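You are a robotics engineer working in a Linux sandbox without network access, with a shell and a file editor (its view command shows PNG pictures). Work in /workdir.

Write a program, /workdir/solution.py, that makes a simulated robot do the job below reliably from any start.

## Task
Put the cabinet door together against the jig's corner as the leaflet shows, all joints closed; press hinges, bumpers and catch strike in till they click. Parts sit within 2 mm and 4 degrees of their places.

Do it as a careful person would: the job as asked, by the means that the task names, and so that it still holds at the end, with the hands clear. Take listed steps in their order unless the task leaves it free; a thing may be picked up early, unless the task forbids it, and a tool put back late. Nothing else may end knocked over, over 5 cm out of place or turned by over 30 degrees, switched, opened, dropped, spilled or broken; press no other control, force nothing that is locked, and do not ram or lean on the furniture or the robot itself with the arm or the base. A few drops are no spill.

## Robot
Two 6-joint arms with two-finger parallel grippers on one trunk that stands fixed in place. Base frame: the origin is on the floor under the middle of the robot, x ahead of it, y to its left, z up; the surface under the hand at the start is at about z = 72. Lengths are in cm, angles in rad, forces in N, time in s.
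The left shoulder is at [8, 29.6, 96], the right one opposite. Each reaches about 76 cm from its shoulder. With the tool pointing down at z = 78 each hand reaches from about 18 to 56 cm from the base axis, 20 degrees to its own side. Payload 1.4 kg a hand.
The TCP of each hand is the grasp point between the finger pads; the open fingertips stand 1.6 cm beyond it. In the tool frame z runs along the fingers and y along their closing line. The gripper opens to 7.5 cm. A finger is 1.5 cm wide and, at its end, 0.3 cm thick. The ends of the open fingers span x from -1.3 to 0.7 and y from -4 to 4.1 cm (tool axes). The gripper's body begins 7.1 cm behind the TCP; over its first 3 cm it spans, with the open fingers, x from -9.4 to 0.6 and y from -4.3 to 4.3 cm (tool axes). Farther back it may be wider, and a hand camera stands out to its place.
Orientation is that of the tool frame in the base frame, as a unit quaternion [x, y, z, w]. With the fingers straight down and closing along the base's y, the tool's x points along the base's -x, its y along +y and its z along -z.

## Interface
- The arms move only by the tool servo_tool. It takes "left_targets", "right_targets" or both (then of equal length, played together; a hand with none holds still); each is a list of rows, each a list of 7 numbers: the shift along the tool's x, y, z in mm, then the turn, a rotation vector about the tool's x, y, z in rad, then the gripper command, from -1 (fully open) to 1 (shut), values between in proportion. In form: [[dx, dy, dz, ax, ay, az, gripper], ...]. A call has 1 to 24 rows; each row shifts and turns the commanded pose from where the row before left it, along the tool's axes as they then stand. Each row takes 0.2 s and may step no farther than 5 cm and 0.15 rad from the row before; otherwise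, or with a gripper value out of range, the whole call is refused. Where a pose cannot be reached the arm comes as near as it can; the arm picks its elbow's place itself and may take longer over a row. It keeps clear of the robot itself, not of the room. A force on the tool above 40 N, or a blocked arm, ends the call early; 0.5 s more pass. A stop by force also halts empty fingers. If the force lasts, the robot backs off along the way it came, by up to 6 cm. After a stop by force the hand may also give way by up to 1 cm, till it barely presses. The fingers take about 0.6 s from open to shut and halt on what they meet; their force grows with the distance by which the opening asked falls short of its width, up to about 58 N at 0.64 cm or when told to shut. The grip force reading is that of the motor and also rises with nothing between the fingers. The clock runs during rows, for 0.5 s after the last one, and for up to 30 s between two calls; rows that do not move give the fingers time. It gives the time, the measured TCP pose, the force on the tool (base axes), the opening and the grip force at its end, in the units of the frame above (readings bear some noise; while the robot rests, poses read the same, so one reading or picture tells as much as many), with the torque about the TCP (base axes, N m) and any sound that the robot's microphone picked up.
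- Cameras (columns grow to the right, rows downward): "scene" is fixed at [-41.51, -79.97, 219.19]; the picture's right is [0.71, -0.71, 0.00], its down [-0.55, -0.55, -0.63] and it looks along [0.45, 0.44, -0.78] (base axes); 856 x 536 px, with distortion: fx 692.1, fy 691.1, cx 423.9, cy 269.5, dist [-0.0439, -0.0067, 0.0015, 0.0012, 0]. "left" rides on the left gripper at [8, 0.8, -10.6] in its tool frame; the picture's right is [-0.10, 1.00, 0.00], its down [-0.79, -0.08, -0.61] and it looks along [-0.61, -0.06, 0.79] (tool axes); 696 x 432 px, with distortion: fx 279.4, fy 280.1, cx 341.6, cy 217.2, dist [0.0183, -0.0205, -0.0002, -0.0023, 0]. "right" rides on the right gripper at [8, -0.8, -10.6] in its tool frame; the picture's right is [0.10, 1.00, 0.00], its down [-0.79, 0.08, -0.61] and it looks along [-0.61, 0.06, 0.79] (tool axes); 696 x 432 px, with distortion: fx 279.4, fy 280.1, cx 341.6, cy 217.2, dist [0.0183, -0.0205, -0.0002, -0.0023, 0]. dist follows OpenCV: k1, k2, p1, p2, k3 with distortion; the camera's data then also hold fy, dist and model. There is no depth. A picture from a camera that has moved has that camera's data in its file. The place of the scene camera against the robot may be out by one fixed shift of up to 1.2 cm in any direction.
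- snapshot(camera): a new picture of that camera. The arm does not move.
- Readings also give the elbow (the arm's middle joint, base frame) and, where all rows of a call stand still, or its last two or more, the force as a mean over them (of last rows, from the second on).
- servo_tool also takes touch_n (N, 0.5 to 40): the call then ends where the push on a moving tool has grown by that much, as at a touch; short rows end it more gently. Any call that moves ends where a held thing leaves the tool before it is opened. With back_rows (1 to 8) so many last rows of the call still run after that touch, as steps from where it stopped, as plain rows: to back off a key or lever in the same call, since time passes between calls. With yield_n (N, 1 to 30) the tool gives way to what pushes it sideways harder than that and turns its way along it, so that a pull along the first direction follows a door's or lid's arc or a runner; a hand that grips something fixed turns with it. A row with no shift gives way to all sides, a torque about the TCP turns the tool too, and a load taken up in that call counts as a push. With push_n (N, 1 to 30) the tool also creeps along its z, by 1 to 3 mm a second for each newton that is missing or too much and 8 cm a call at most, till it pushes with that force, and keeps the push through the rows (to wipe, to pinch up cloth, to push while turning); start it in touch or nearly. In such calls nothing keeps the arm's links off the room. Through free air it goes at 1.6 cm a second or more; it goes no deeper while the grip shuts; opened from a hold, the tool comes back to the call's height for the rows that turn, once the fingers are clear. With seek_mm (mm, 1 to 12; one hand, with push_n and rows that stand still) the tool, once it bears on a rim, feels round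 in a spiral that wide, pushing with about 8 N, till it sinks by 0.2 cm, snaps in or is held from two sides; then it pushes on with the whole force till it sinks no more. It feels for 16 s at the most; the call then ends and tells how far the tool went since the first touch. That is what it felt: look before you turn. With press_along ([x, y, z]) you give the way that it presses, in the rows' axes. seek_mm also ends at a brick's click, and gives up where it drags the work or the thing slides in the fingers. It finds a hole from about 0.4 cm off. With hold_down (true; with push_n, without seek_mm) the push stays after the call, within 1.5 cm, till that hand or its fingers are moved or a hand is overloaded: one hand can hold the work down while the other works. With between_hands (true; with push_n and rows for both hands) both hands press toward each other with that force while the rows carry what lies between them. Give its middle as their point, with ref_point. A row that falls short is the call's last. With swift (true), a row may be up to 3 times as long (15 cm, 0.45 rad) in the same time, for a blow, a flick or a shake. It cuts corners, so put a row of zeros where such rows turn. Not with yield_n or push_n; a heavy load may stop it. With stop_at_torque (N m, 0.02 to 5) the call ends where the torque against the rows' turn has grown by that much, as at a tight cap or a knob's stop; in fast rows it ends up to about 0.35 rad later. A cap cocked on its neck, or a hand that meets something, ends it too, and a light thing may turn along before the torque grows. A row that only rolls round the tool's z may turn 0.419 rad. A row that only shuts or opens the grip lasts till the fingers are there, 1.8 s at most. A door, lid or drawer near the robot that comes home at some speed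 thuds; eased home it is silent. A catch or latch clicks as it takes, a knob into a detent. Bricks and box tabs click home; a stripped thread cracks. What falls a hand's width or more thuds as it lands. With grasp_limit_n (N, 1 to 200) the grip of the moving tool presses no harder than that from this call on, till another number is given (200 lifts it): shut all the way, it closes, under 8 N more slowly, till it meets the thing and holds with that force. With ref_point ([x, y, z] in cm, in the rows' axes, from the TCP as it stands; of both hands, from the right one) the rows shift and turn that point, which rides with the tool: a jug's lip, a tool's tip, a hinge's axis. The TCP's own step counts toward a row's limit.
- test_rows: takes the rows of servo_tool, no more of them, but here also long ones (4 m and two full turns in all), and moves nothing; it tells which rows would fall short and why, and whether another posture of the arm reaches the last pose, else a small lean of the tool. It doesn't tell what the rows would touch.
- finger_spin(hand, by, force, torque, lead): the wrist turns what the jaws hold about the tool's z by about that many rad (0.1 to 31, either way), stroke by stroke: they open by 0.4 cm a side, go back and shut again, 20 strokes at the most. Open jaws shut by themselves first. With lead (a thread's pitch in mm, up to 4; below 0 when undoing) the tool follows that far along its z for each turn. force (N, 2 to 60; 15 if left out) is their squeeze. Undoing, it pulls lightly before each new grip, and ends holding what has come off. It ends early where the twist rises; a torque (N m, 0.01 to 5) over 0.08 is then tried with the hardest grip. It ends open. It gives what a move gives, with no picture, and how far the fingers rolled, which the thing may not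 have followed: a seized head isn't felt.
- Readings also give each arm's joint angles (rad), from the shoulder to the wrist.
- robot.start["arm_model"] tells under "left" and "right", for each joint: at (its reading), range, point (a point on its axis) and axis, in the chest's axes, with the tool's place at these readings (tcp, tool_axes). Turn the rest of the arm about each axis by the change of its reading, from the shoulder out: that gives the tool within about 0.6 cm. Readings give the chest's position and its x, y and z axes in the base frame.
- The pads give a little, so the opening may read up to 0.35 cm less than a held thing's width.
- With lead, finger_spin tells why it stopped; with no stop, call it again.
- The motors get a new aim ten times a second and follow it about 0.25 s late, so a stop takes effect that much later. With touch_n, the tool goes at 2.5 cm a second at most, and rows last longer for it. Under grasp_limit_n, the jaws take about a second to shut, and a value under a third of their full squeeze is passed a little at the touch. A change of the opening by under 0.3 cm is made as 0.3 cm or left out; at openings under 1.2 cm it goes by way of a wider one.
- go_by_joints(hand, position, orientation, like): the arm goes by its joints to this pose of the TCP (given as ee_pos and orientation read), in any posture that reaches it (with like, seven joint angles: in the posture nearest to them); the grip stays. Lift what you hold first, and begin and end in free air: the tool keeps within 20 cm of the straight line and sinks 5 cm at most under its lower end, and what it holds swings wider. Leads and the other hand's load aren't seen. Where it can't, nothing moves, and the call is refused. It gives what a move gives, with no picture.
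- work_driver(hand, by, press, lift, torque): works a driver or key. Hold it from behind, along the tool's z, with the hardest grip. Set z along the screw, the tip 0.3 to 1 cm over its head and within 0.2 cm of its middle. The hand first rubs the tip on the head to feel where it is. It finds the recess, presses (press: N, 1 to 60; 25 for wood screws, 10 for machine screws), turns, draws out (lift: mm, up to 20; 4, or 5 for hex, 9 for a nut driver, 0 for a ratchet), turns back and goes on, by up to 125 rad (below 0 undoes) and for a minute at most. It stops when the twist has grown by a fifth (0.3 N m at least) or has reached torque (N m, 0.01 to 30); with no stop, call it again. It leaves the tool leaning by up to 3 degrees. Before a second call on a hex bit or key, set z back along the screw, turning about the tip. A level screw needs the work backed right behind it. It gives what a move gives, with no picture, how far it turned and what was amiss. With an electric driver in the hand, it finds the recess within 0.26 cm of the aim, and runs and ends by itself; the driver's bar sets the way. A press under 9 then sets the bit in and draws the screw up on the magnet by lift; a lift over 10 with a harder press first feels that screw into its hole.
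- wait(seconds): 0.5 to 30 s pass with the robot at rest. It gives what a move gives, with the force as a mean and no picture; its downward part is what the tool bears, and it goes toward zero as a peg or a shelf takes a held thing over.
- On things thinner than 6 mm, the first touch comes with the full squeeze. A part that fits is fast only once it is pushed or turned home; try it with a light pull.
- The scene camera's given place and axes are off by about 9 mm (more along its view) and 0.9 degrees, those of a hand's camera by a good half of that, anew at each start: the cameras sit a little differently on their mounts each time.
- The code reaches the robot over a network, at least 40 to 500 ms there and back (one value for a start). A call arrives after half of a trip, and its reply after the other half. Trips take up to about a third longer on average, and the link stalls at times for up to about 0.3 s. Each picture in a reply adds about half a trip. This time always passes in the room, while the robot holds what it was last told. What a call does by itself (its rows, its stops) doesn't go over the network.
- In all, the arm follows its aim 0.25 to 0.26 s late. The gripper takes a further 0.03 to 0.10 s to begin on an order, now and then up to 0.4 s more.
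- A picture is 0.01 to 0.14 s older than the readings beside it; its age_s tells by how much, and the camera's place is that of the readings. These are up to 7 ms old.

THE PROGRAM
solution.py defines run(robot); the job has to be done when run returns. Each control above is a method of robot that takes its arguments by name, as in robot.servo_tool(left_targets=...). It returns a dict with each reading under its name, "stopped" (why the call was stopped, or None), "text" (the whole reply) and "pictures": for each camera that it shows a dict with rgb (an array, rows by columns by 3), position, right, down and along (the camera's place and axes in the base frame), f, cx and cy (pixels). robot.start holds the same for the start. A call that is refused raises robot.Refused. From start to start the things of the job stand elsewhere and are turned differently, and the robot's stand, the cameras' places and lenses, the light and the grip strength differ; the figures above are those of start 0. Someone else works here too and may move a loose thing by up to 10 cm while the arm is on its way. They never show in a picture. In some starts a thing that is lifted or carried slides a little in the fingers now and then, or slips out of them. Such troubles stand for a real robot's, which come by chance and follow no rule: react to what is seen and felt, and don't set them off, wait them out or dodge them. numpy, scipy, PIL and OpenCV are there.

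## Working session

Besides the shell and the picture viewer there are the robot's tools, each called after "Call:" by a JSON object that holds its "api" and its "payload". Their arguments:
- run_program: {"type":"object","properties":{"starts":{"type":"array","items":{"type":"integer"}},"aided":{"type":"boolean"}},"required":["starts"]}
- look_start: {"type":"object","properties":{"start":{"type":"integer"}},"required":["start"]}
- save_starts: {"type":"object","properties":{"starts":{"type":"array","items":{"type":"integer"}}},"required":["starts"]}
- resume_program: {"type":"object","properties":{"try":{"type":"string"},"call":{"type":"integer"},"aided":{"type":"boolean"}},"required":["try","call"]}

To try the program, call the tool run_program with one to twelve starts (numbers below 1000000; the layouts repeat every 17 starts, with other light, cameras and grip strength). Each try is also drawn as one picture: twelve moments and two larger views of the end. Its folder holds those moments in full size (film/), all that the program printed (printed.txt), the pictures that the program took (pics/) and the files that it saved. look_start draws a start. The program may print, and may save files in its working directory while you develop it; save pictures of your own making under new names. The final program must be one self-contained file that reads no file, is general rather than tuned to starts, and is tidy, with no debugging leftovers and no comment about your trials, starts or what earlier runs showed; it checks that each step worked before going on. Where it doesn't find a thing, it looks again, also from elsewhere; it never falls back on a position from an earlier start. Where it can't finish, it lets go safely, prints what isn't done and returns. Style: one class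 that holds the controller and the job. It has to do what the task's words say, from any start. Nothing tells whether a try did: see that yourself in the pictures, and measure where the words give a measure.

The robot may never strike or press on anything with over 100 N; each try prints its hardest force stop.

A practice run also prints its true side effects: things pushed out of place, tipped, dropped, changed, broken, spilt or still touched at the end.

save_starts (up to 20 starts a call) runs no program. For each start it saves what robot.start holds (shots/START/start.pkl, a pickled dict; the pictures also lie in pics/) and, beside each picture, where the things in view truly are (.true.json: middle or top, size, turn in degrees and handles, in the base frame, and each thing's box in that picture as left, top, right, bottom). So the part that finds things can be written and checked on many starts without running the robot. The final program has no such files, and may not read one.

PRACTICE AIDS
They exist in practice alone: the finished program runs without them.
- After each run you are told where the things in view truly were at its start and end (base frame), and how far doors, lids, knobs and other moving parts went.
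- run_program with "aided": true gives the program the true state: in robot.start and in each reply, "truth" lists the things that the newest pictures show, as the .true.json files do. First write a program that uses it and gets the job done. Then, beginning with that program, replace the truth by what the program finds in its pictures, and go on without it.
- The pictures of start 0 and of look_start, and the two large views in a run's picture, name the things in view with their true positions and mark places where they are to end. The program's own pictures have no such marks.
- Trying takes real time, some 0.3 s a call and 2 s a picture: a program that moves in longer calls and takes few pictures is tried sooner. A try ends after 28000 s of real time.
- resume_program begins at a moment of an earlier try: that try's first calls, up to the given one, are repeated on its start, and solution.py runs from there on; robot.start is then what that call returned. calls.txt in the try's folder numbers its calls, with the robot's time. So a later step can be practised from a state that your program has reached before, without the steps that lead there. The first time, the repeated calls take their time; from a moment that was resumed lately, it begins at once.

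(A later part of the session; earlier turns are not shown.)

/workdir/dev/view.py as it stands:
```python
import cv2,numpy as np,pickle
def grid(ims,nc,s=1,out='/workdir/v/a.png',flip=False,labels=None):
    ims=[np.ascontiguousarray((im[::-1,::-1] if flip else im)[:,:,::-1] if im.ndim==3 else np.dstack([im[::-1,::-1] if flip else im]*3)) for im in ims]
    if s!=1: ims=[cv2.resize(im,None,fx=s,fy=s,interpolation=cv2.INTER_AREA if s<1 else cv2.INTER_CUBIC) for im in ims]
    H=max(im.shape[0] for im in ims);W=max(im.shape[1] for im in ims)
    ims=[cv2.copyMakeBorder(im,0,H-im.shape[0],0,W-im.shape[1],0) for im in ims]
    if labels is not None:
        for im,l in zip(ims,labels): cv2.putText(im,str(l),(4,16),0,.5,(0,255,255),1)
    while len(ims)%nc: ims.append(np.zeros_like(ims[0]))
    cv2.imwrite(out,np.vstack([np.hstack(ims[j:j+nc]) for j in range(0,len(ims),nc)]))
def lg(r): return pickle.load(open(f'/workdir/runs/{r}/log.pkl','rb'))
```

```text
[1641] find rail 0.25 [-26.95  24.38   1.01] [-0.34  0.11  0.93]
[1641] find rail 0.14 [-26.45 -53.98   0.84] [-0.14 -0.14  0.98]
[1641] find rail 0.09 [-25.89  26.6    0.35] [0. 0. 1.]
[1690] find rail 0.45 [-26.83  17.55   0.35] [0. 0. 1.]
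[1707]  close 0.24 [-27.99  17.89   0.08] [-0.17  0.18  0.97]
[1707] find rail 0.18 [-26.53  -2.42   2.01] [-0.47 -0.1   0.88]
[1707] find rail 0.06 [-23.44 -63.75   0.35] [0. 0. 1.]
[1707] find rail 0.03 [-18.15  23.6    0.35] [0. 0. 1.]
[1707] FAILED RuntimeError('no rail is seen')
Not done: no rail is seen. Still to be fitted: catch stile, rail, hinge, hinge, bumper, bumper, catch strike.
CHECKPOINT x call 915 t 1708.8
  cpu 144 rss 444
   hinge stile [ -2.75 -14.     0.95] z [0. 0. 1.] yaw 90
   catch stile [-13.43   8.44   0.35] z [0. 0. 1.] yaw -179
   rail [-11.5   -2.5    0.95] z [0. 0. 1.] yaw 90
   plank [-11.58 -14.     0.92] z [0. 0. 1.] yaw 90
   plank [-15.9  -14.     0.92] z [0. 0. 1.] yaw 90
   plank [ -7.25 -14.     0.92] z [0. 0. 1.] yaw 90
   block [  5.86 -44.5    0.15] z [0. 0. 1.] yaw 90
   hinge [ 15.97 -46.03   0.99] z [ 0.94  0.21 -0.27] yaw -77
   hinge [  5.77 -53.27   0.8 ] z [ 0.91  0.32 -0.28] yaw -71
   bumper [-24.1   13.65   0.1 ] z [-0.86  0.5   0.  ] yaw 60
   bumper [ 15.14 -53.66   0.11] z [-0.62  0.78  0.  ] yaw 38
   catch strike [-23.9   18.36   0.3 ] z [0. 0. 1.] yaw 61
   rail [-4.4  -0.42 10.34] z [-0.11  0.06  0.99] yaw -124
CHECKPOINT end call 918 t 1713.7
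  cpu 144 rss 444








































END cpu 145 wall 3428 home hrppp

start 148: the program ran to its end; ended at 2199 s after 1153 calls; force stops 0; side effects: none; picture: runs/047_start148/film.png
truly, at the start (base frame, cm): hinge stile middle [43.5, 39.0, 72.9], turned 1.0 degrees; catch stile middle [36.9, 29.6, 72.9], turned -1.0 degrees; door rail middle [31.5, 47.2, 72.9], turned 89.0 degrees; door rail middle [53.4, 48.1, 72.9], turned 74.0 degrees; door plank middle [42.4, -11.8, 73.2], turned -3.0 degrees; door plank middle [34.4, -19.8, 73.2], turned 6.0 degrees; door plank middle [34.8, -31.7, 72.9], turned -11.0 degrees; cup hinge middle [60.5, -11.8, 73.3], turned -149.0 degrees; cup hinge middle [62.1, -30.0, 73.1], turned -175.0 degrees; press-in bumper middle [50.4, -30.3, 72.7], turned -73.0 degrees; catch strike middle [44.3, 6.0, 73.5], turned 123.0 degrees; press-in bumper middle [50.5, -9.2, 72.7], turned 89.0 degrees; leg socket middle [32.5, -48.5, 74.0], turned -97.0 degrees; leg socket middle [41.5, -48.5, 74.0], turned -82.0 degrees; leg socket middle [32.5, -57.5, 74.0], turned -85.0 degrees; leg socket middle [41.5, -57.5, 74.0], turned -93.0 degrees
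truly, at the end (base frame, cm): hinge stile middle [49.0, 10.0, 73.5], turned -90.0 degrees; catch stile middle [31.5, 10.0, 73.5], turned -90.0 degrees; door rail middle [40.2, 21.5, 73.5], turned -90.0 degrees; door rail middle [40.2, -1.4, 73.5], turned 90.0 degrees; door plank middle [44.7, 10.1, 73.5], turned 91.0 degrees; door plank middle [35.8, 10.1, 73.5], turned 91.0 degrees; door plank middle [40.2, 10.1, 73.5], turned 91.0 degrees; cup hinge middle [49.5, 2.0, 77.3], turned -90.0 degrees; cup hinge middle [49.5, 18.0, 77.3], turned -90.0 degrees; press-in bumper middle [30.5, -1.5, 74.6], turned -64.0 degrees; catch strike middle [30.5, 10.0, 74.5], turned 77.0 degrees; press-in bumper middle [30.5, 21.5, 74.6], turned -59.0 degrees; leg socket middle [32.5, -48.5, 74.0], turned -97.0 degrees; leg socket middle [32.5, -57.5, 74.0], turned -85.0 degrees; leg socket middle [41.5, -48.5, 74.0], turned -82.0 degrees; leg socket middle [41.5, -57.5, 74.0], turned -93.0 degrees
ouched 0 [ 0.   -0.07  0.05] -0.06
[2041]  swept [ 0.28  0.08 -0.56] 0.55
[2046]  fingertips 1 [-0.13  0.22 -0.97] 4.1
[2054]   fit catch stile 0.91 0.91 [ 0.   -0.2   0.1   0.    0.   -0.01] [-20.45 -14.05   1.05]
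[2054]   fit bumper 0.83 0.62 [ 0.01  0.19 -0.02  0.    0.    0.  ] [-21.25 -25.17   1.88]
  [2063.1] TEXT heard: snap
[2063]  press 6 [-0.08 -0.11  0.15] [0.7, 0.6, 9.0]
CHECKPOINT h5 call 1091 t 2068.3
  cpu 130 rss 347
[2088]   anchor 0.78 [ 0.1   0.1   0.05 -0.14  0.52 -0.24]
[2088]   anchor 0.78 [ 0.1   0.08 -0.09  0.06  0.25  0.06]
[2088]   fit catch stile 0.98 0.98 [-0.02 -0.24  0.    0.    0.   -0.  ] [-20.47 -14.09   0.95]
[2088] SEATED catch stile [-0.22 -0.09  0.    0.    0.    0.68]
[2088] SEATED catch stile [-0.22 -0.09  0.    0.    0.    0.68]
[2088]  push hinge stile [0. 1. 0.] left cost 4.1 tool [ 0.5  -0.   -0.87] [-0.  1. -0.] aside 0 travel 0.00
[2117]  pushed [-0.16 -0.11 -0.29 -0.01  0.01 -0.  ]
[2123]   anchor 0.90 [ 0.07 -0.08  0.05 -0.01 -0.13 -0.05]
[2123]   fit hinge stile 0.83 0.83 [-0.07 -0.    0.    0.    0.    0.01] [ -2.82 -14.     0.95]
[2123]  push catch stile [0. 1. 0.] left cost 4.8 tool [-0.26 -0.   -0.97] [-0.  1. -0.] aside 0 travel 0.09
[2146]  pushed [-0.15 -0.31 -0.02 -0.01  0.   -0.01]
[2152]   anchor 0.92 [-0.04 -0.07  0.11 -0.07 -0.01 -0.07]
[2152]   fit catch stile 0.84 0.84 [-0.04  0.01  0.    0.    0.   -0.  ] [-20.51 -14.07   0.95]
[2152]  push catch stile [1. 0. 0.] left cost 5.1 tool [ 0.25  0.07 -0.97] [-0.26  0.97 -0.  ] aside 0 travel 0.26
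[2170]  pushed [-0.01  0.3   0.16  0.01  0.   -0.  ]
[2176]   anchor 0.64 [-0.   -0.02  0.04 -0.2  -0.15 -0.11]
[2176]   fit catch stile 0.73 0.73 [ 0.04 -0.03  0.    0.    0.   -0.01] [-20.23 -14.1    0.95]
[2189]   anchor 0.69 [-0.24  0.03  0.03 -0.09 -0.01  0.03]
[2189]   anchor 0.89 [ 0.08 -0.03  0.2  -0.11 -0.09  0.05]
[2189]   fit rail 0.76 0.76 [-0.04  0.12  0.    0.    0.   -0.  ] [-11.54 -25.48   0.95]
[2189] SEATED hinge stile [-0.07 -0.    0.    0.    0.    0.3 ]
[2189] SEATED hinge stile [-0.07 -0.    0.    0.    0.    0.3 ]
[2189] SEATED rail [-0.04  0.12  0.    0.    0.   -0.06]
[2189] SEATED rail [-0.04  0.12  0.    0.    0.   -0.06]
[2189] SEATED catch stile [ 0.02 -0.1   0.    0.    0.   -0.17]
[2189] SEATED catch stile [ 0.02 -0.1   0.    0.    0.   -0.17]
The door is together, and its hardware has clicked in.
CHECKPOINT end call 1151 t 2191.5
  cpu 135 rss 347








































END cpu 135 wall 4760 home hcrppprhhbbc

start 149: the program ran to its end; ended at 2367 s after 1403 calls; force stops 1, the hardest at 40 N; side effects: none; picture: runs/047_start149/film.png
truly, at the start (base frame, cm): hinge stile middle [37.0, 38.8, 72.9], turned 3.0 degrees; catch stile middle [37.2, 30.6, 72.9], turned -1.0 degrees; door rail middle [31.1, 47.9, 72.9], turned -94.0 degrees; door rail middle [49.1, 49.0, 72.9], turned -85.0 degrees; door plank middle [35.0, -13.4, 73.2], turned 0.0 degrees; door plank middle [35.5, -19.7, 73.2], turned 0.0 degrees; door plank middle [36.9, -30.6, 73.0], turned -2.0 degrees; cup hinge middle [51.4, -19.2, 73.1], turned 23.0 degrees; cup hinge middle [65.1, -30.7, 73.1], turned -54.0 degrees; press-in bumper middle [56.2, -33.9, 72.7], turned -99.0 degrees; catch strike middle [43.5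, -40.4, 72.9], turned 73.0 degrees; press-in bumper middle [60.4, -18.4, 72.7], turned -141.0 degrees; leg socket middle [32.5, -48.5, 74.0], turned -97.0 degrees; leg socket middle [41.5, -48.5, 74.0], turned -82.0 degrees; leg socket middle [32.5, -57.5, 74.0], turned -85.0 degrees; leg socket middle [41.5, -57.5, 74.0], turned -93.0 degrees
truly, at the end (base frame, cm): hinge stile middle [49.0, 10.0, 73.5], turned -90.0 degrees; catch stile middle [31.5, 10.0, 73.5], turned -90.0 degrees; door rail middle [40.2, 21.5, 73.5], turned -90.0 degrees; door rail middle [40.2, -1.5, 73.5], turned 90.0 degrees; door plank middle [40.3, 10.1, 73.5], turned 90.0 degrees; door plank middle [35.9, 10.1, 73.5], turned 90.0 degrees; door plank middle [44.8, 10.1, 73.5], turned 90.0 degrees; cup hinge middle [49.5, 18.0, 77.3], turned -90.0 degrees; cup hinge middle [49.5, 2.0, 77.3], turned -90.0 degrees; press-in bumper middle [30.5, 21.5, 74.6], turned 75.0 degrees; catch strike middle [30.5, 10.0, 74.5], turned 106.0 degrees; press-in bumper middle [30.5, -1.5, 74.6], turned -79.0 degrees; leg socket middle [32.5, -48.5, 74.0], turned -97.0 degrees; leg socket middle [32.5, -57.5, 74.0], turned -85.0 degrees; leg socket middle [41.5, -48.5, 74.0], turned -82.0 degrees; leg socket middle [41.5, -57.5, 74.0], turned -93.0 degrees
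333 t 2230.6
  cpu 142 rss 291
[2231]  fingertips 0 [ 0.07 -0.25 -0.97] 7.2
[2248]   fit catch stile 0.67 0.67 [-0.01 -0.25 -0.08  0.    0.   -0.  ] [-20.3  -14.1    0.87]
[2248]   fit bumper 0.66 0.34 [ 0.   -0.15  0.    0.    0.    0.  ] [-21.27  -2.5    1.9 ]
[2257]  press 6 [0.08 0.13 0.2 ] [0.4, -1.2, 8.9]
[2259]  press 12 [0.08 0.18 0.15] [0.4, 0.9, 14.4]
  [2260.3] TEXT heard: snap
[2260]  press 18 [0.1  0.11 0.09] [0.4, 0.0, 17.4]
[2279]   anchor 0.83 [-0.01  0.03  0.06 -0.16 -0.21 -0.11]
[2279]   anchor 0.50 [-0.09 -0.05  0.07 -0.55  0.13  0.3 ]
[2279]   fit catch stile 0.95 0.95 [-0.03 -0.16  0.    0.    0.   -0.01] [-20.32 -14.01   0.95]
[2279] SEATED catch stile [-0.07 -0.01  0.    0.    0.   -0.46]
[2279] SEATED catch stile [-0.07 -0.01  0.    0.    0.   -0.46]
[2279]  push hinge stile [0. 1. 0.] left cost 4.0 tool [ 0.5  -0.   -0.87] [-0.  1. -0.] aside 0 travel 0.00
[2296]  pushed [ 0.05 -0.04 -0.24 -0.01 -0.    0.  ]
[2302]   anchor 0.66 [-0.1  -0.02  0.14 -0.29  0.26  0.18]
[2302]   fit hinge stile 0.83 0.83 [ 0.19  0.02  0.    0.    0.   -0.01] [ -2.65 -13.98   0.95]
[2302]  push catch stile [0. 1. 0.] left cost 4.4 tool [ 0. -0. -1.] [-0.  1. -0.] aside 0 travel 0.01
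[2317]  pushed [ 0.28 -0.18 -0.01 -0.01 -0.01 -0.  ]
[2323]   anchor 0.57 [ 0.01 -0.05  0.04 -0.11 -0.2  -0.24]
[2323]   fit catch stile 0.85 0.85 [ 0.04 -0.04  0.    0.    0.    0.01] [-20.28 -14.05   0.95]
[2323]  push catch stile [1. 0. 0.] left cost 3.9 tool [ 0.19 -0.31 -0.93] [ 0.25  0.93 -0.26] aside 0 travel 0.03
[2339]  pushed [-0.03  0.02 -0.05 -0.    0.    0.01]
[2345]   anchor 0.57 [ 0.04 -0.03  0.07  0.01 -0.07  0.26]
[2345]   fit catch stile 0.93 0.93 [-0.08  0.12  0.    0.    0.   -0.01] [-20.36 -13.93   0.95]
[2358]   anchor 0.63 [-0.03 -0.03  0.04 -0.16  0.03  0.13]
[2358]   anchor 0.72 [ 0.02 -0.1   0.15 -0.16 -0.06  0.06]
[2358]   fit rail 0.71 0.71 [-0.    0.11  0.    0.    0.   -0.  ] [-11.5  -25.49   0.95]
[2358] SEATED hinge stile [ 0.1   0.02  0.    0.    0.   -0.84]
[2358] SEATED hinge stile [ 0.1   0.02  0.    0.    0.   -0.84]
[2358] SEATED rail [-0.    0.11  0.    0.    0.   -0.03]
[2358] SEATED rail [-0.    0.11  0.    0.    0.   -0.03]
[2358] SEATED catch stile [-0.11  0.07  0.    0.    0.   -0.37]
[2358] SEATED catch stile [-0.11  0.07  0.    0.    0.   -0.37]
The door is together, and its hardware has clicked in.
CHECKPOINT end call 1401 t 2360.0
  cpu 149 rss 291








































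END cpu 149 wall 4993 home crrppphbchhb
```

```bash
cd /workdir/dev; cat lg.sh; grep -n "FAILED\|CHECKPOINT" ../runs/047_start140/printed.txt | cut -c1-150; for s in 141 142 143 144 145 146 147 148 149; do echo == $s; grep "FAILED" ../runs/047_start$s/printed.txt | cut -c1-150; done
```

```text
#!/bin/sh
# lg.sh run t0 t1
awk -v a=$2 -v b=$3 '{ if (match($0,/^\[[0-9]+\]/)) t=substr($0,2,RLENGTH-2)+0; if (t>=a && t<=b && $0!="") print }' /workdir/runs/$1/printed.txt | sed 's/  */ /g; s/\[ /[/g; s/ \]/]/g; s/-0\. /0 /g; s/-0\.\]/0]/g; s/0\. /0 /g' | cut -c1-${4:-200}
54:CHECKPOINT cal call 243 t 528.6
79:CHECKPOINT clear call 280 t 593.5
106:CHECKPOINT b1 call 354 t 743.0
131:CHECKPOINT b2 call 412 t 852.0
160:CHECKPOINT b3 call 468 t 960.0
186:CHECKPOINT b4 call 521 t 1061.5
248:[1285] FAILED RuntimeError("the plank doesn't go home")
303:[1474] FAILED RuntimeError("the plank doesn't lie flat")
383:[1771] FAILED RuntimeError("the plank doesn't go home")
391:[1815] FAILED RuntimeError('the fingers missed the plank')
442:[2013] FAILED RuntimeError("the plank doesn't lie flat")
448:[2055] FAILED RuntimeError('the fingers missed the plank')
450:CHECKPOINT x call 1058 t 2056.5
465:CHECKPOINT end call 1061 t 2061.8
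== 141
[212] FAILED RuntimeError('the fingers missed the bumper')
[1653] FAILED RuntimeError('the bumper has slipped out')
== 142
[2055] FAILED RuntimeError("the catch strike doesn't go into its hole")
== 143
[1751] FAILED RuntimeError('the bumper has slipped out')
[2098] FAILED RuntimeError('no bumper is seen')
[2354] FAILED RuntimeError('no bumper is seen')
[2614] FAILED RuntimeError('no bumper is seen')
== 144
== 145
[613] FAILED RuntimeError("the fingers don't get round the plank")
[665] FAILED RuntimeError("the fingers don't get round the plank")
== 146
[1343] FAILED RuntimeError('the fingers missed the hinge')
== 147
[1028] FAILED RuntimeError('the rail has slipped out')
[1145] FAILED RuntimeError('no rail is seen')
[1307] FAILED RuntimeError('no rail is seen')
[1420] FAILED RuntimeError('no rail is seen')
[1556] FAILED RuntimeError('no rail is seen')
[1707] FAILED RuntimeError('no rail is seen')
== 148
== 149
[202] FAILED RuntimeError('the hinge stile has slipped out')
[1050] FAILED RuntimeError("the fingers don't get round the hinge")
[1244] FAILED RuntimeError("the fingers don't get round the hinge")
[1916] FAILED RuntimeError("the fingers don't get round the bumper")
[1973] FAILED RuntimeError('the fingers missed the bumper')
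[2031] FAILED RuntimeError("the fingers don't get round the bumper")
```

```bash
cd /workdir/dev; sh lg.sh 047_start140 1061 1480 170
```

```text
[1062] plan plank r 6.6 = 1.1+4.3+1.1+0.0 GOAL [-16.2 -16.9 0.9] 1.0 z [-0.14 0.01 -0.99] [0 -0.13 -0.99] cam 0.1 0.1 w 4.4 1.9 
[1070] fit plank 0.96 0.96 [-0.1 0.02 0 0 0 0.] [-17.01 -35.82 0.68]
[1074] fit plank 0.95 0.95 [0.01 0.05 0 0 0 0.] [-17. -35.76 0.68]
[1086] closed 4.32 [0.13 0.03 0.05 0 0 0.01]
[1089] fit plank 0.77 0.77 [-0.06 -0.02 -0.4 0 0.04 0] [-16.95 -35.68 4.38]
[1089] in hand 4.32 [0 -8.3 1.42]
[1096] fit plank 0.86 0.86 [0.03 0.02 0.37 0.04 0 0] [-15.95 -17.13 4.26]
[1096] in hand 4.32 [-0.01 -8.27 1.41]
[1104] put [0.12 0.01 0.59 0 -0.01 0.]
[1111] anchor 0.88 [-0.02 0.01 0.06 -0.17 -0.16 -0.04]
[1111] fit plank 0.79 0.79 [-0.34 0.44 0 0 0 -0.01] [-16.53 -16.6 0.92]
[1111] push plank [1. 0 0.] right cost 3.5 tool [0.26 0.48 -0.84] [0 -0.87 -0.5] aside 0 travel 0.63
[1126] anchor 0.92 [0 -0.04 -0.04 -0.14 -0.01 -0.19]
[1129] short 0.19 [-0.05 -0.08 -0.04]
[1130] short 0.03 [-0.02 -0.11 -0.03]
[1136] restless 0.12083045973594786
[1137] anchor 0.91 [-0.01 0.03 -0.08 -0.37 -0.01 -0.13]
[1137] fit plank 0.89 0.89 [0.01 -0.09 0 0 0 0.05] [-15.92 -16.69 0.92]
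[1137] push plank [0 1. 0.] right cost 2.8 tool [-0.07 0.25 -0.97] [-0.97 -0.26 0] aside 0 travel 2.69
[1153] pushed [0.04 -0.66 0.05 -0.02 0.01 -0.01]
[1159] anchor 0.76 [-0.13 -0.22 0.15 0.07 0.14 -0.05]
[1159] fit plank 0.86 0.86 [-0.1 0.43 0 0 0 0.01] [-16.02 -14.26 0.92]
[1159] push plank [1. 0 0.] right cost 3.7 tool [0.07 0.25 -0.97] [-0.25 -0.93 -0.26] aside 0 travel 0.12
[1174] anchor 0.91 [0.05 0 -0.04 -0.11 -0.01 -0.23]
[1176] short 0.16 [0 0.1 0.11]
[1178] short 0.00 [0.04 0 0.08]
[1183] anchor 0.92 [0.06 0.09 -0.06 -0.29 0 -0.17]
[1183] slid 0.45>0.80 [0.09 -0.9 0 0 0 0.]
[1183] fit plank 0.8 0.45 [0.17 -1.04 0 0 0 0.05] [-15.73 -15.3 0.92]
[1183] SEATED plank [0.17 -1.3 0 0 0 5.77]
[1198] anchor 0.94 [0.03 0.12 -0.01 -0.14 0.31 0]
[1198] anchor 0.94 [-0.04 0.03 0.05 -0.23 0.42 -0.06]
[1198] fit plank 0.73 0.73 [-0.09 0.41 0 0 0 -0.02] [-15.82 -14.89 0.92]
[1198] SEATED plank [0.08 -0.89 0 0 0 4.38]
[1198] push plank [1. 0 0.] right cost 3.9 tool [0.35 0.35 -0.87] [-0.71 0.71 0] aside 0 travel -0.08
[1218] anchor 0.74 [0 -0.11 -0.05 -0.13 -0.28 0.25]
[1221] short 0.09 [0.11 0.14 0.11]
[1222] short 0.15 [-0.01 -0.05 -0.1]
[1224] short -0.10 [0.14 0.01 0.05]
[1229] anchor 0.90 [-0.05 0.03 -0.03 -0.15 0.4 -0.05]
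[1229] slid 0.58>0.74 [0.08 -0.61 0 0 0 0.]
[1229] fit plank 0.74 0.58 [0.08 -0.61 0 0 0 0.05] [-15.74 -15.5 0.92]
[1229] push plank [0 1. 0.] right cost 2.8 tool [0.18 0.18 -0.97] [-0.71 0.71 0] aside 0 travel 1.50
[1244] pushed [0.18 0.17 0.11 0.01 0 0]
[1250] anchor 0.92 [0.07 0.05 -0.08 -0.31 -0.02 -0.06]
[1250] slid 0.21>0.82 [-0.31 -0.02 0 0 0 -0.01]
[1250] fit plank 0.82 0.21 [-0.35 -0.17 0 0 0 -0.04] [-16.08 -14.17 0.92]
[1250] push plank [1. 0 0.] right cost 3.7 tool [0.35 0.35 -0.87] [-0.71 0.71 0] aside 0 travel 0.18
[1263] anchor 0.84 [-0.02 -0.05 -0.01 -0.08 0.4 -0.26]
[1265] short 0.13 [0.07 0.05 0.06]
[1267] short 0.06 [0.06 0.06 0.02]
[1268] short 0.00 [0.05 0.05 0.04]
[1274] anchor 0.93 [-0.02 0.02 -0.04 -0.26 0.38 -0.08]
[1274] slid 0.46>0.71 [0.03 -0.31 0 0 0 0]
[1274] fit plank 0.71 0.46 [0.09 -0.46 0 0 0 0.02] [-15.81 -14.63 0.92]
[1274] SEATED plank [0.09 -0.63 0 0 0 5.87]
[1285] anchor 0.96 [0.09 0.11 -0.03 -0.25 0.06 -0.15]
[1285] anchor 0.95 [0.1 0.03 -0.04 -0.34 0.64 -0.07]
[1285] fit plank 0.7 0.7 [-0.12 0.2 0 0 0 -0.04] [-15.93 -14.43 0.92]
[1285] SEATED plank [-0.03 -0.43 0 0 0 3.87]
[1285] FAILED RuntimeError("the plank doesn't go home")
[1296] fit plank 0.64 0.64 [0.05 0.23 0 0 0 -0.01] [-15.89 -14.2 0.92]
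[1296] find plank 0.88 [-15.86 -14.09 1.11] [-0.11 0.04 0.99]
[1296] find plank 0.45 [-15.52 -19.05 1.35] [-0.12 0.04 0.99]
[1296] find plank 0.44 [-16.16 -9.4 0.88] [-0.11 0.04 0.99]
[1296] find plank 0.35 [-16.32 -5.33 1.94] [0.12 -0.19 0.97]
[1296] plan plank r 6.8 = 1.4+4.2+1.1+0.0 GOAL [-16.2 -16.9 0.9] 1.0 z [0.11 -0.04 -0.99] [0 0 -1.] cam 0.1 -0.0 w 4.4 1.9 
[1308] fit plank 0.94 0.94 [-0.02 0.02 0 0 0 0.] [-15.87 -14.07 1.11]
[1312] fit plank 0.89 0.89 [0.03 0.02 0 0 0 0] [-15.84 -14.05 1.11]
[1326] closed 4.32 [0.05 0.05 0.01 0 0 0.]
[1332] fit plank 0.83 0.83 [-0.02 0.17 -0.03 -0.01 0 0] [-17.01 -15.01 5.2]
[1332] in hand 4.32 [-0.02 8.71 1.05]
[1336] fit plank 0.83 0.83 [0.01 0.03 0 0 0 0] [-16.16 -16.97 3.87]
[1336] in hand 4.32 [-0.03 8.74 1.06]
[1350] put [0.2 0.1 0.56 0 0 0.]
[1357] anchor 0.92 [0.03 0.03 0.02 -0.24 -0.2 0.03]
[1357] slid 0.11>0.65 [-0.61 -0.33 0 0 0 -0.08]
[1357] fit plank 0.65 0.11 [-1.01 -0.65 0 0 0 -0.06] [-17.12 -17.58 0.92]
[1357] push plank [1. 0 0.] right cost 3.4 tool [0.26 0.48 -0.84] [0 -0.87 -0.5] aside 0 travel 1.22
[1374] anchor 0.92 [0.02 -0.04 -0.06 -0.15 -0.02 -0.22]
[1376] short 0.14 [-0.01 0.03 -0.07]
[1378] short -0.11 [0.13 0.02 0.05]
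[1383] anchor 0.93 [-0.01 0.02 -0.1 -0.35 0.03 -0.09]
[1383] slid 0.54>0.86 [0 -0.22 0 0 0 0.]
[1383] fit plank 0.86 0.54 [-0.17 -0.59 0 0 0 0.08] [-16.07 -18.17 0.92]
[1383] push plank [0 1. 0.] right cost 2.8 tool [-0.07 0.25 -0.97] [-0.97 -0.26 0] aside 0 travel 4.17
[1401] pushed [0.06 -0.52 0.1 -0.02 0 -0.01]
[1407] anchor 0.96 [0.12 0.16 -0.03 -0.5 0.07 -0.19]
[1407] slid 0.12>0.11 [0.09 0.03 0 0 0 0.02]
[1407] fit plank 0.12 0.12 [0.42 -0.34 0 0 0 0.02] [-15.65 -14.89 0.92]
[1418] anchor 0.95 [0.13 0.06 -0.08 -0.04 0.17 -0.24]
[1418] anchor 0.83 [-0.03 0.02 0.05 -0.37 0.45 -0.05]
[1418] consensus 0.56>0.66
[1418] fit plank 0.66 0.56 [-1.13 -0.15 0 0 0 -0.01] [-17.2 -14.7 0.92]
[1418] push plank [1. 0 0.] right cost 4.6 tool [0.22 0.13 -0.97] [-0.5 0.87 0] aside 0 travel 1.30
[1436] anchor 0.73 [0.04 -0.03 0.01 -0.09 0.41 0.12]
[1438] short 0.25 [-0.09 0.24 0.25]
[1440] short 0.17 [-0.18 0.17 0.26]
[1442] short 0.08 [-0.21 0.2 0.24]
[1443] short 0.06 [-0.25 0.2 0.24]
[1445] short 0.04 [-0.29 0.2 0.25]
[1446] short 0.03 [-0.34 0.19 0.25]
[1452] anchor 0.67 [-0.02 -0.13 -0.01 0.13 0.06 0.26]
[1452] slid 0.06>0.05 [-0.12 0.12 0 0 0 0.01]
[1452] fit plank 0.06 0.06 [-0.07 0.3 0 0 0 -0.02] [-16. -14.39 0.92]
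[1462] anchor 0.96 [0.08 0.08 -0.03 -0.28 0.04 -0.12]
[1462] anchor 0.94 [0.11 0.05 -0.01 -0.33 0.57 -0.07]
[1462] consensus 0.46>0.65
[1462] fit plank 0.65 0.46 [-0.54 -0.09 0 0 0 -0.01] [-16.47 -14.79 0.92]
[1462] SEATED plank [-0.57 -0.79 0 0 0 0.01]
[1474] anchor 0.97 [0.11 0.08 0 -0.38 0.26 -0.28]
[1474] anchor 0.95 [-0.01 -0.01 0.01 -0.18 0.41 0.]
[1474] consensus 0.27>0.27
[1474] slid 0.27>0.98 [0.21 0.08 0.07 0 -0.31 0.]
[1474] fit plank 0.98 0.27 [-0.21 0.06 0.07 0 -0.31 0.] [-16.69 -14.73 0.99]
[1474] FAILED RuntimeError("the plank doesn't lie flat")
```

```bash
cd /workdir/dev; sh lg.sh 047_start147 960 1150 170; cat v2.py; sed -n 1,127p src/15_parts.py
```

```text
[969] closed 4.93 [-0.09 -0.07 0.09 0 0 0.]
[973] fit rail 0.8 0.8 [-0.04 0 0.02 0 0 0] [4.74 26.08 4.2]
[973] in hand 4.93 [-0.66 -0.01 1.21]
[980] fit rail 0.81 0.81 [0.02 -0.09 -0.01 0 0 0.] [-9.19 20.18 3.33]
[980] in hand 4.93 [-0.57 -0.03 1.23]
[985] put [0.15 0.18 0.05 0.01 -0.01 0]
[991] plan rail l 3.3 = 1.2+0.9+1.2+0.0 GOAL [-13.2 -27.2 1.] 1.0 z [-0.13 0.22 -0.97] [-0.26 0 -0.97] cam 0.3 0.3 w 5.0 2.8 
[1003] fit rail 0.94 0.94 [0.07 -0.05 0 0 0 0.] [-8.65 20.73 0.35]
[1006] fit rail 0.94 0.94 [0.01 0.01 0 0 0 0.] [-8.64 20.75 0.35]
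[1019] closed 4.92 [0.03 -0.01 0.1 0 0 0.]
[1023] fit rail 0.85 0.85 [0 0.02 0.07 -0.01 0 0] [-8.42 20.79 4.29]
[1023] in hand 4.92 [-0.26 0.01 1.35]
 [1027.3] TEXT stopped in row 17 (left hand): the held thing left the tool; the commanded pose is now the measured one
[1027] STOPPED stopped in row 17 (left hand): the held thing left the tool; the commanded pose is now the measured one
[1028] FAILED RuntimeError('the rail has slipped out')
[1030] STOPPED None
[1052] consensus 0.22>0.22
[1052] slid 0.22>0.24 [0.78 -0.48 0.03 -0.01 0.06 -0.01]
[1052] fit rail 0.22 0.22 [-0.02 0.04 0 0 0 -0.02] [-4.43 -0.38 10.34]
[1052] find rail 0.34 [6.18 1.05 10.58] [-0.71 0.02 0.71]
[1063] close 0.22 [1.22 3.54 2.44] [0 0 1.]
[1063] find rail 0.27 [-1.95 3.71 0.35] [0 0 1.]
[1063] find rail 0.26 [-1.71 3.57 2.21] [0 -0.02 1.]
[1063] find rail 0.16 [1.19 13.69 0.35] [0 0 1.]
[1094] find rail 0.24 [-27.4 24.77 0.18] [-0.36 -0.08 0.93]
[1094] find rail 0.22 [-22.93 28.61 0.35] [0 0 1.]
[1094] find rail 0.18 [-4.73 4.89 0.35] [0 0 1.]
[1094] find rail 0.11 [-3.09 31.67 0.35] [0 0 1.]
[1145] find rail 0.29 [-26.98 23.27 0.35] [0 0 1.]
[1145] find rail 0.17 [-23.86 28.16 0.35] [0 0 1.]
[1145] find rail 0.16 [1.75 28.53 0.35] [0 0 1.]
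[1145] find rail 0.12 [-19.86 33.36 0.35] [0 0 1.]
[1145] FAILED RuntimeError('no rail is seen')
from devrun import *
from view import grid as show
def bright(im): return np.clip(255*(im/255.*(90/max(np.median(im),20)))**.8,0,255).astype(np.uint8)
def over(v,ts=None,s=1,kinds=None):
    load(v);im=cv2.resize(bright(v.rgb),None,fx=s,fy=s,interpolation=cv2.INTER_CUBIC)
    for t in (v.things if ts is None else ts):
        k,f=t.kind,t.pose
        if kinds and k.name not in kinds: continue
        e=silhouette(v,k.pieces,inv(v.pose)@f) if k.rims is None else k.rims
        sp,ok=project(v,apply(f,e[:,0]))
        for p in (sp[ok]+.5)*s-.5: cv2.circle(im,(int(round(p[0])),int(round(p[1]))),int(s>1.5),(255,0,0),-1)
    return im
if __name__=='__main__':
    V=views(sys.argv[1])
    if len(sys.argv)==2: print([(i,round(v.time),v.hand[0]) for i,v in enumerate(V)]);sys.exit()
    T=[float(a) for a in sys.argv[2:]]; W=[min(V,key=lambda v:abs(v.time-t)) for t in T]
    show([over(v) for v in W],min(2,len(W)) if len(W)<5 else 3,1 if len(W)<5 else .75,labels=['%.0f'%v.time for v in W])
# ---------------------------------------------------------------- the parts
# The jig's frame is the world: its origin is the inner corner on the plate, x runs to the far fence, y to the left one.

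BENCH = -0.6
TABLE, WOOD, WHITE, PLATE, METAL, RUBBER = range(6)


def box(x, y, z, bevel=0.0):
    cuts = (1 - np.eye(3)) * bevel if bevel else np.zeros((1, 3))
    return np.concatenate([grid(*([low + cut, high - cut] for (low, high), cut in zip((x, y, z), row))) for row in cuts])


def lathe(profile, x=0.0, y=0.0, sides=16):
    """Points round an upright axis; the profile lists radii and heights."""
    angles = np.arange(sides) * 2 * np.pi / sides
    return np.array([[x + r * np.cos(angle), y - r * np.sin(angle), z] for r, z in profile for angle in angles])


def rim(corners, closed=True, spacing=0.45, trim=0.25):
    """Points and directions along a polygon's sides. Seen from above, the light face lies to their left."""
    corners, rows = np.asarray(corners, float), []
    for start, end in zip(corners[:None if closed else -1], np.roll(corners, -1, 0)):
        span = length(end - start)
        places = np.linspace(trim, span - trim, int(span / spacing) + 1) if span > 3 * trim else [span / 2]
        rows += [[start + (end - start) * place / span, (end - start) / span] for place in places]
    return np.array(rows)


def top_rim(piece):
    (x0, y0, _), (x1, y1, z) = piece.min(0), piece.max(0)
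    return rim([[x0, y0, z], [x1, y0, z], [x1, y1, z], [x0, y1, z]])


def shape(name, colour, pieces, rests=(0,), rims=None, turns=(0,), lengthwise=0 * X, marks=(), **more):
    """A kind of thing: convex pieces, the tilts about its y at which it rests, and the turns that leave it the same."""
    points = np.concatenate(pieces)
    rests = np.array([pose(-apply(tilt, points)[:, 2].min() * Z) @ tilt for tilt in turned(Y, rests)])
    faces = [np.unique(ConvexHull(piece).equations.round(5), axis=0) for piece in pieces]
    return SimpleNamespace(name=name, colour=colour, pieces=pieces, faces=faces, points=points, rests=rests, rims=rims,
                           middle=(points.min(0) + points.max(0)) / 2, turns=turned(Z, turns), lengthwise=lengthwise,
                           marks=np.array(marks), **more)


def board(name, colour, size, holes=(), tongue=None):
    """A flat part with holes (x, y, radius) in its top.

    Its marks tell which way round it lies: they are spots in its holes, or where its groove cuts into its tongue.
    """
    half = np.array(size) / 2
    pieces = [box(*np.column_stack([-half, half]))]
    rims = [top_rim(pieces[0])] + [rim(lathe([(r, half[2])], x, y, 24 if r > 1 else 8)) for x, y, r in holes]
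    marks = [[x + np.sign(x) * (r - 0.4), y, half[2]] for x, y, r in holes]
    if tongue is not None:
        pieces.append(tongue)
        marks += [[end * (half[0] + 0.38), 0.35 - half[1], tongue[:, 2].max()] for end in (-1, 1)]
    return shape(name, colour, pieces, rims=np.concatenate(rims), turns=(0,) if marks else (0, 180), half=half,
                 marks=marks, lengthwise=np.eye(3)[half.argmax()])


HINGE_STILE = board("hinge stile", WOOD, (5.5, 28, 1.9),
                    holes=[hole for y in (-8, 8) for hole in ((0.5, y, 1.75), (-0.45, y - 2.35, 0.4), (-0.45, y + 2.35, 0.4))])
CATCH_STILE = board("catch stile", WOOD, (5.5, 28, 1.9), holes=[(-1, y, 0.41) for y in (-11.5, 0, 11.5)])
RAIL = board("rail", WOOD, (12, 5, 1.9), tongue=box((-6.7, 6.7), (-1.75, 2.5), (-0.3, 0.3)))
PLANK = board("plank", WHITE, (4.4, 19.4, 0.6))
BLOCK = board("block", WOOD, (2.5, 13, 1.5))
HINGE = shape("hinge", METAL, rests=(0, -105), pieces=[
    lathe([(1.53, -1.2), (1.73, -0.95), (1.73, 0)]), lathe([(1.88, 0), (1.88, 0.1)]), box((-1.9, 0.3), (-3.1, 3.1), (0, 0.1)),
    *(lathe([(0.28, -1), (0.39, -0.8), (0.39, 0)], -0.95, y, 8) for y in (-2.35, 2.35)),
    box((0.27, 0.95), (-0.64, 0.64), (0, 2)), box((-0.1, 1.3), (-0.85, 0.85), (1.5, 6.6), 0.12)])
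BUMPER = shape("bumper", RUBBER, rests=(-90, 180, 0), turns=np.arange(-90, 90, 15), pieces=[
    lathe([(0.7, 0), (0.7, 0.85), (0.5, 1.1)]), lathe([(0.3, -0.9), (0.4, -0.75), (0.4, 0)])])
STRIKE = shape("catch strike", METAL, rests=(0, -90, 180, -54), turns=np.arange(-90, 90, 15), pieces=[
    lathe([(0.9, 0), (0.9, 0.93), (0.84, 1)]), lathe([(0.32, -0.8), (0.4, -0.68), (0.4, 0)])])
STRIPS = [box((-16.72, -6.3), (y - 0.6, y + 0.6), (0, 0.62)) for y in (-9, -19)]
FENCES = [box((0, 1.5), (-30.5, 1.5), (0, 1.2)), box((-26.5, 0), (0, 1.5), (0, 1.2))]
RACK = [box((x - 0.5, x + 0.5), (-53.7, -33.5), (BENCH, 0.3)) for x in (-10.2, -22.2)] + [box((-22, -10), (-34.5, -33.5), (BENCH, 0.3))]
JIG = shape("jig", PLATE, [box((-26.5, 1.5), (-30.5, 1.5), (BENCH, 0)), *STRIPS, *FENCES, *RACK], rims=np.concatenate(
    [*map(top_rim, STRIPS), rim([[-0.5, -30.5, 0], [-26.5, -30.5, 0], [-26.5, -0.5, 0]], False),
     rim([[0.07, -0.5, 0], [0.07, -29.5, 0]], False)]))
LEAN = np.array([0.47, 0, 0.883])
LEAFLET = shape("leaflet", WHITE, [np.concatenate([grid(np.linspace(-21.3, 21.3, 9), np.linspace(0, 30, 7), [-0.3]) @ [Y, LEAN, X],
                                                   grid([5, 10, 15, 19], [-21.3, 21.3], [0, 0.3])])],
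                rims=rim([21 * Y + 14 * LEAN, 21 * Y, -21 * Y, -21 * Y + 14 * LEAN], False))
BOARDS = HINGE_STILE, CATCH_STILE, RAIL, RAIL, PLANK, PLANK, PLANK
HARDWARE = HINGE, HINGE, BUMPER, BUMPER, STRIKE
LOOK_ALIKE = {WOOD: [WOOD], WHITE: [WHITE], METAL: [WHITE, METAL, RUBBER], RUBBER: [METAL, RUBBER]}


# The boards in the leaflet's order: each one's place, where it may be let go from there, and the pushes that take it home.
# The grooves are deeper than the planks need, so a push of no force is stopped by sight; each plank moves the last one on.
DOOR = [(HINGE_STILE, pose([-2.75, -14, 0.95]), grid([-4.75, -6.75, -8.75], [-1.4], [0.62]), [(Y, 5), (X, 5), (Y, 5)]),
        (RAIL, pose([-11.5, -2.5, 0.95]), [[-1.8, -1, 0]], [(Y, 5), (X, 5)]),
        (PLANK, pose([-7.25, -14, 0.92]), [[-1.75, -2.6, 0]], [(Y, 3), (X, 0)]),
        (PLANK, pose([-11.58, -14, 0.92]), [[-1.45, -2.6, 0]], [(Y, 3), (X, 0)]),
        (PLANK, pose([-15.9, -14, 0.92]), [[-0.3, -2.9, 0]], [(X, 0), (Y, 3), (X, 0)]),
        (RAIL, pose([-11.5, -25.6, 0.95], np.pi * Z), [[-1.7, -1.6, 0]], [(X, 4), (Y, 0), (X, 5)]),
        (CATCH_STILE, pose([-20.25, -14, 0.95]), [[-1.55, -1.3, 0]], [(Y, 5), (X, 5)])]
# The hardware in the leaflet's order: the stile that takes it, and the mouth of its hole there.
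SEATS = [(HINGE, HINGE_STILE, [0.5, 8, 0.95]), (HINGE, HINGE_STILE, [0.5, -8, 0.95]), (STRIKE, CATCH_STILE, [-1, 0, 0.95]),
         (BUMPER, CATCH_STILE, [-1, 11.5, 0.95]), (BUMPER, CATCH_STILE, [-1, -11.5, 0.95])]
# Where the fingertips bear on it, from its middle, in two rounds: a push that is off the peg's line jams it.
PRESSES = np.array([[0 * X, 0.25 * X, -0.25 * X], [0 * Y, 0.25 * Y, -0.25 * Y]])


def thing_at(kind, frame):
    return SimpleNamespace(kind=kind, pose=frame, riders=[], tried=[], goal=None, home=False, clicked=False)


def top_of(thing):
    return apply(thing.pose, thing.kind.points)[:, 2].max()


def near_goal(thing):
    return thing.goal is not None and length((thing.goal - thing.pose)[:2, 3]) < 3


def near_jig(points, margin):
    """Whether any of these points is over the jig's plate or within a margin of it."""
    plate = JIG.pieces[0][:, :2]
    return (np.abs(points[..., :2] - plate.mean(0)) < np.ptp(plate, axis=0) / 2 + margin).all(-1).any(-1)


def shift_to(thing, frame):
    """Gives a thing a new pose; the hardware that sits in it goes along."""
    for rider in thing.riders:
        rider.pose = frame @ inv(thing.pose) @ rider.pose
    thing.pose = frame
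```

```bash
cd /workdir/dev; python3 v2.py 047_start140 1111 1137 1159 1183; cp ../v/a.png ../v/a1.png; python3 v2.py 047_start147 1051 1043 1062 1094; cp ../v/a.png ../v/a2.png; python3 v2.py 047_start147 | cut -c1-3000 | tr ')' '\n' | grep -E " 10[2-9][0-9]," | tr '\n' ' '
```

```text
, (94, 1023, 'l' , (95, 1040, 'l' , (96, 1052, 'l' , (97, 1058, 'l' , (98, 1063, 'l' , (99, 1068, 'l' , (100, 1073, 'l' , (101, 1078, 'l' , (102, 1083, 'l' , (103, 1087, 'l' , (104, 1091, 'l' , (105, 1094, 'l' 
```

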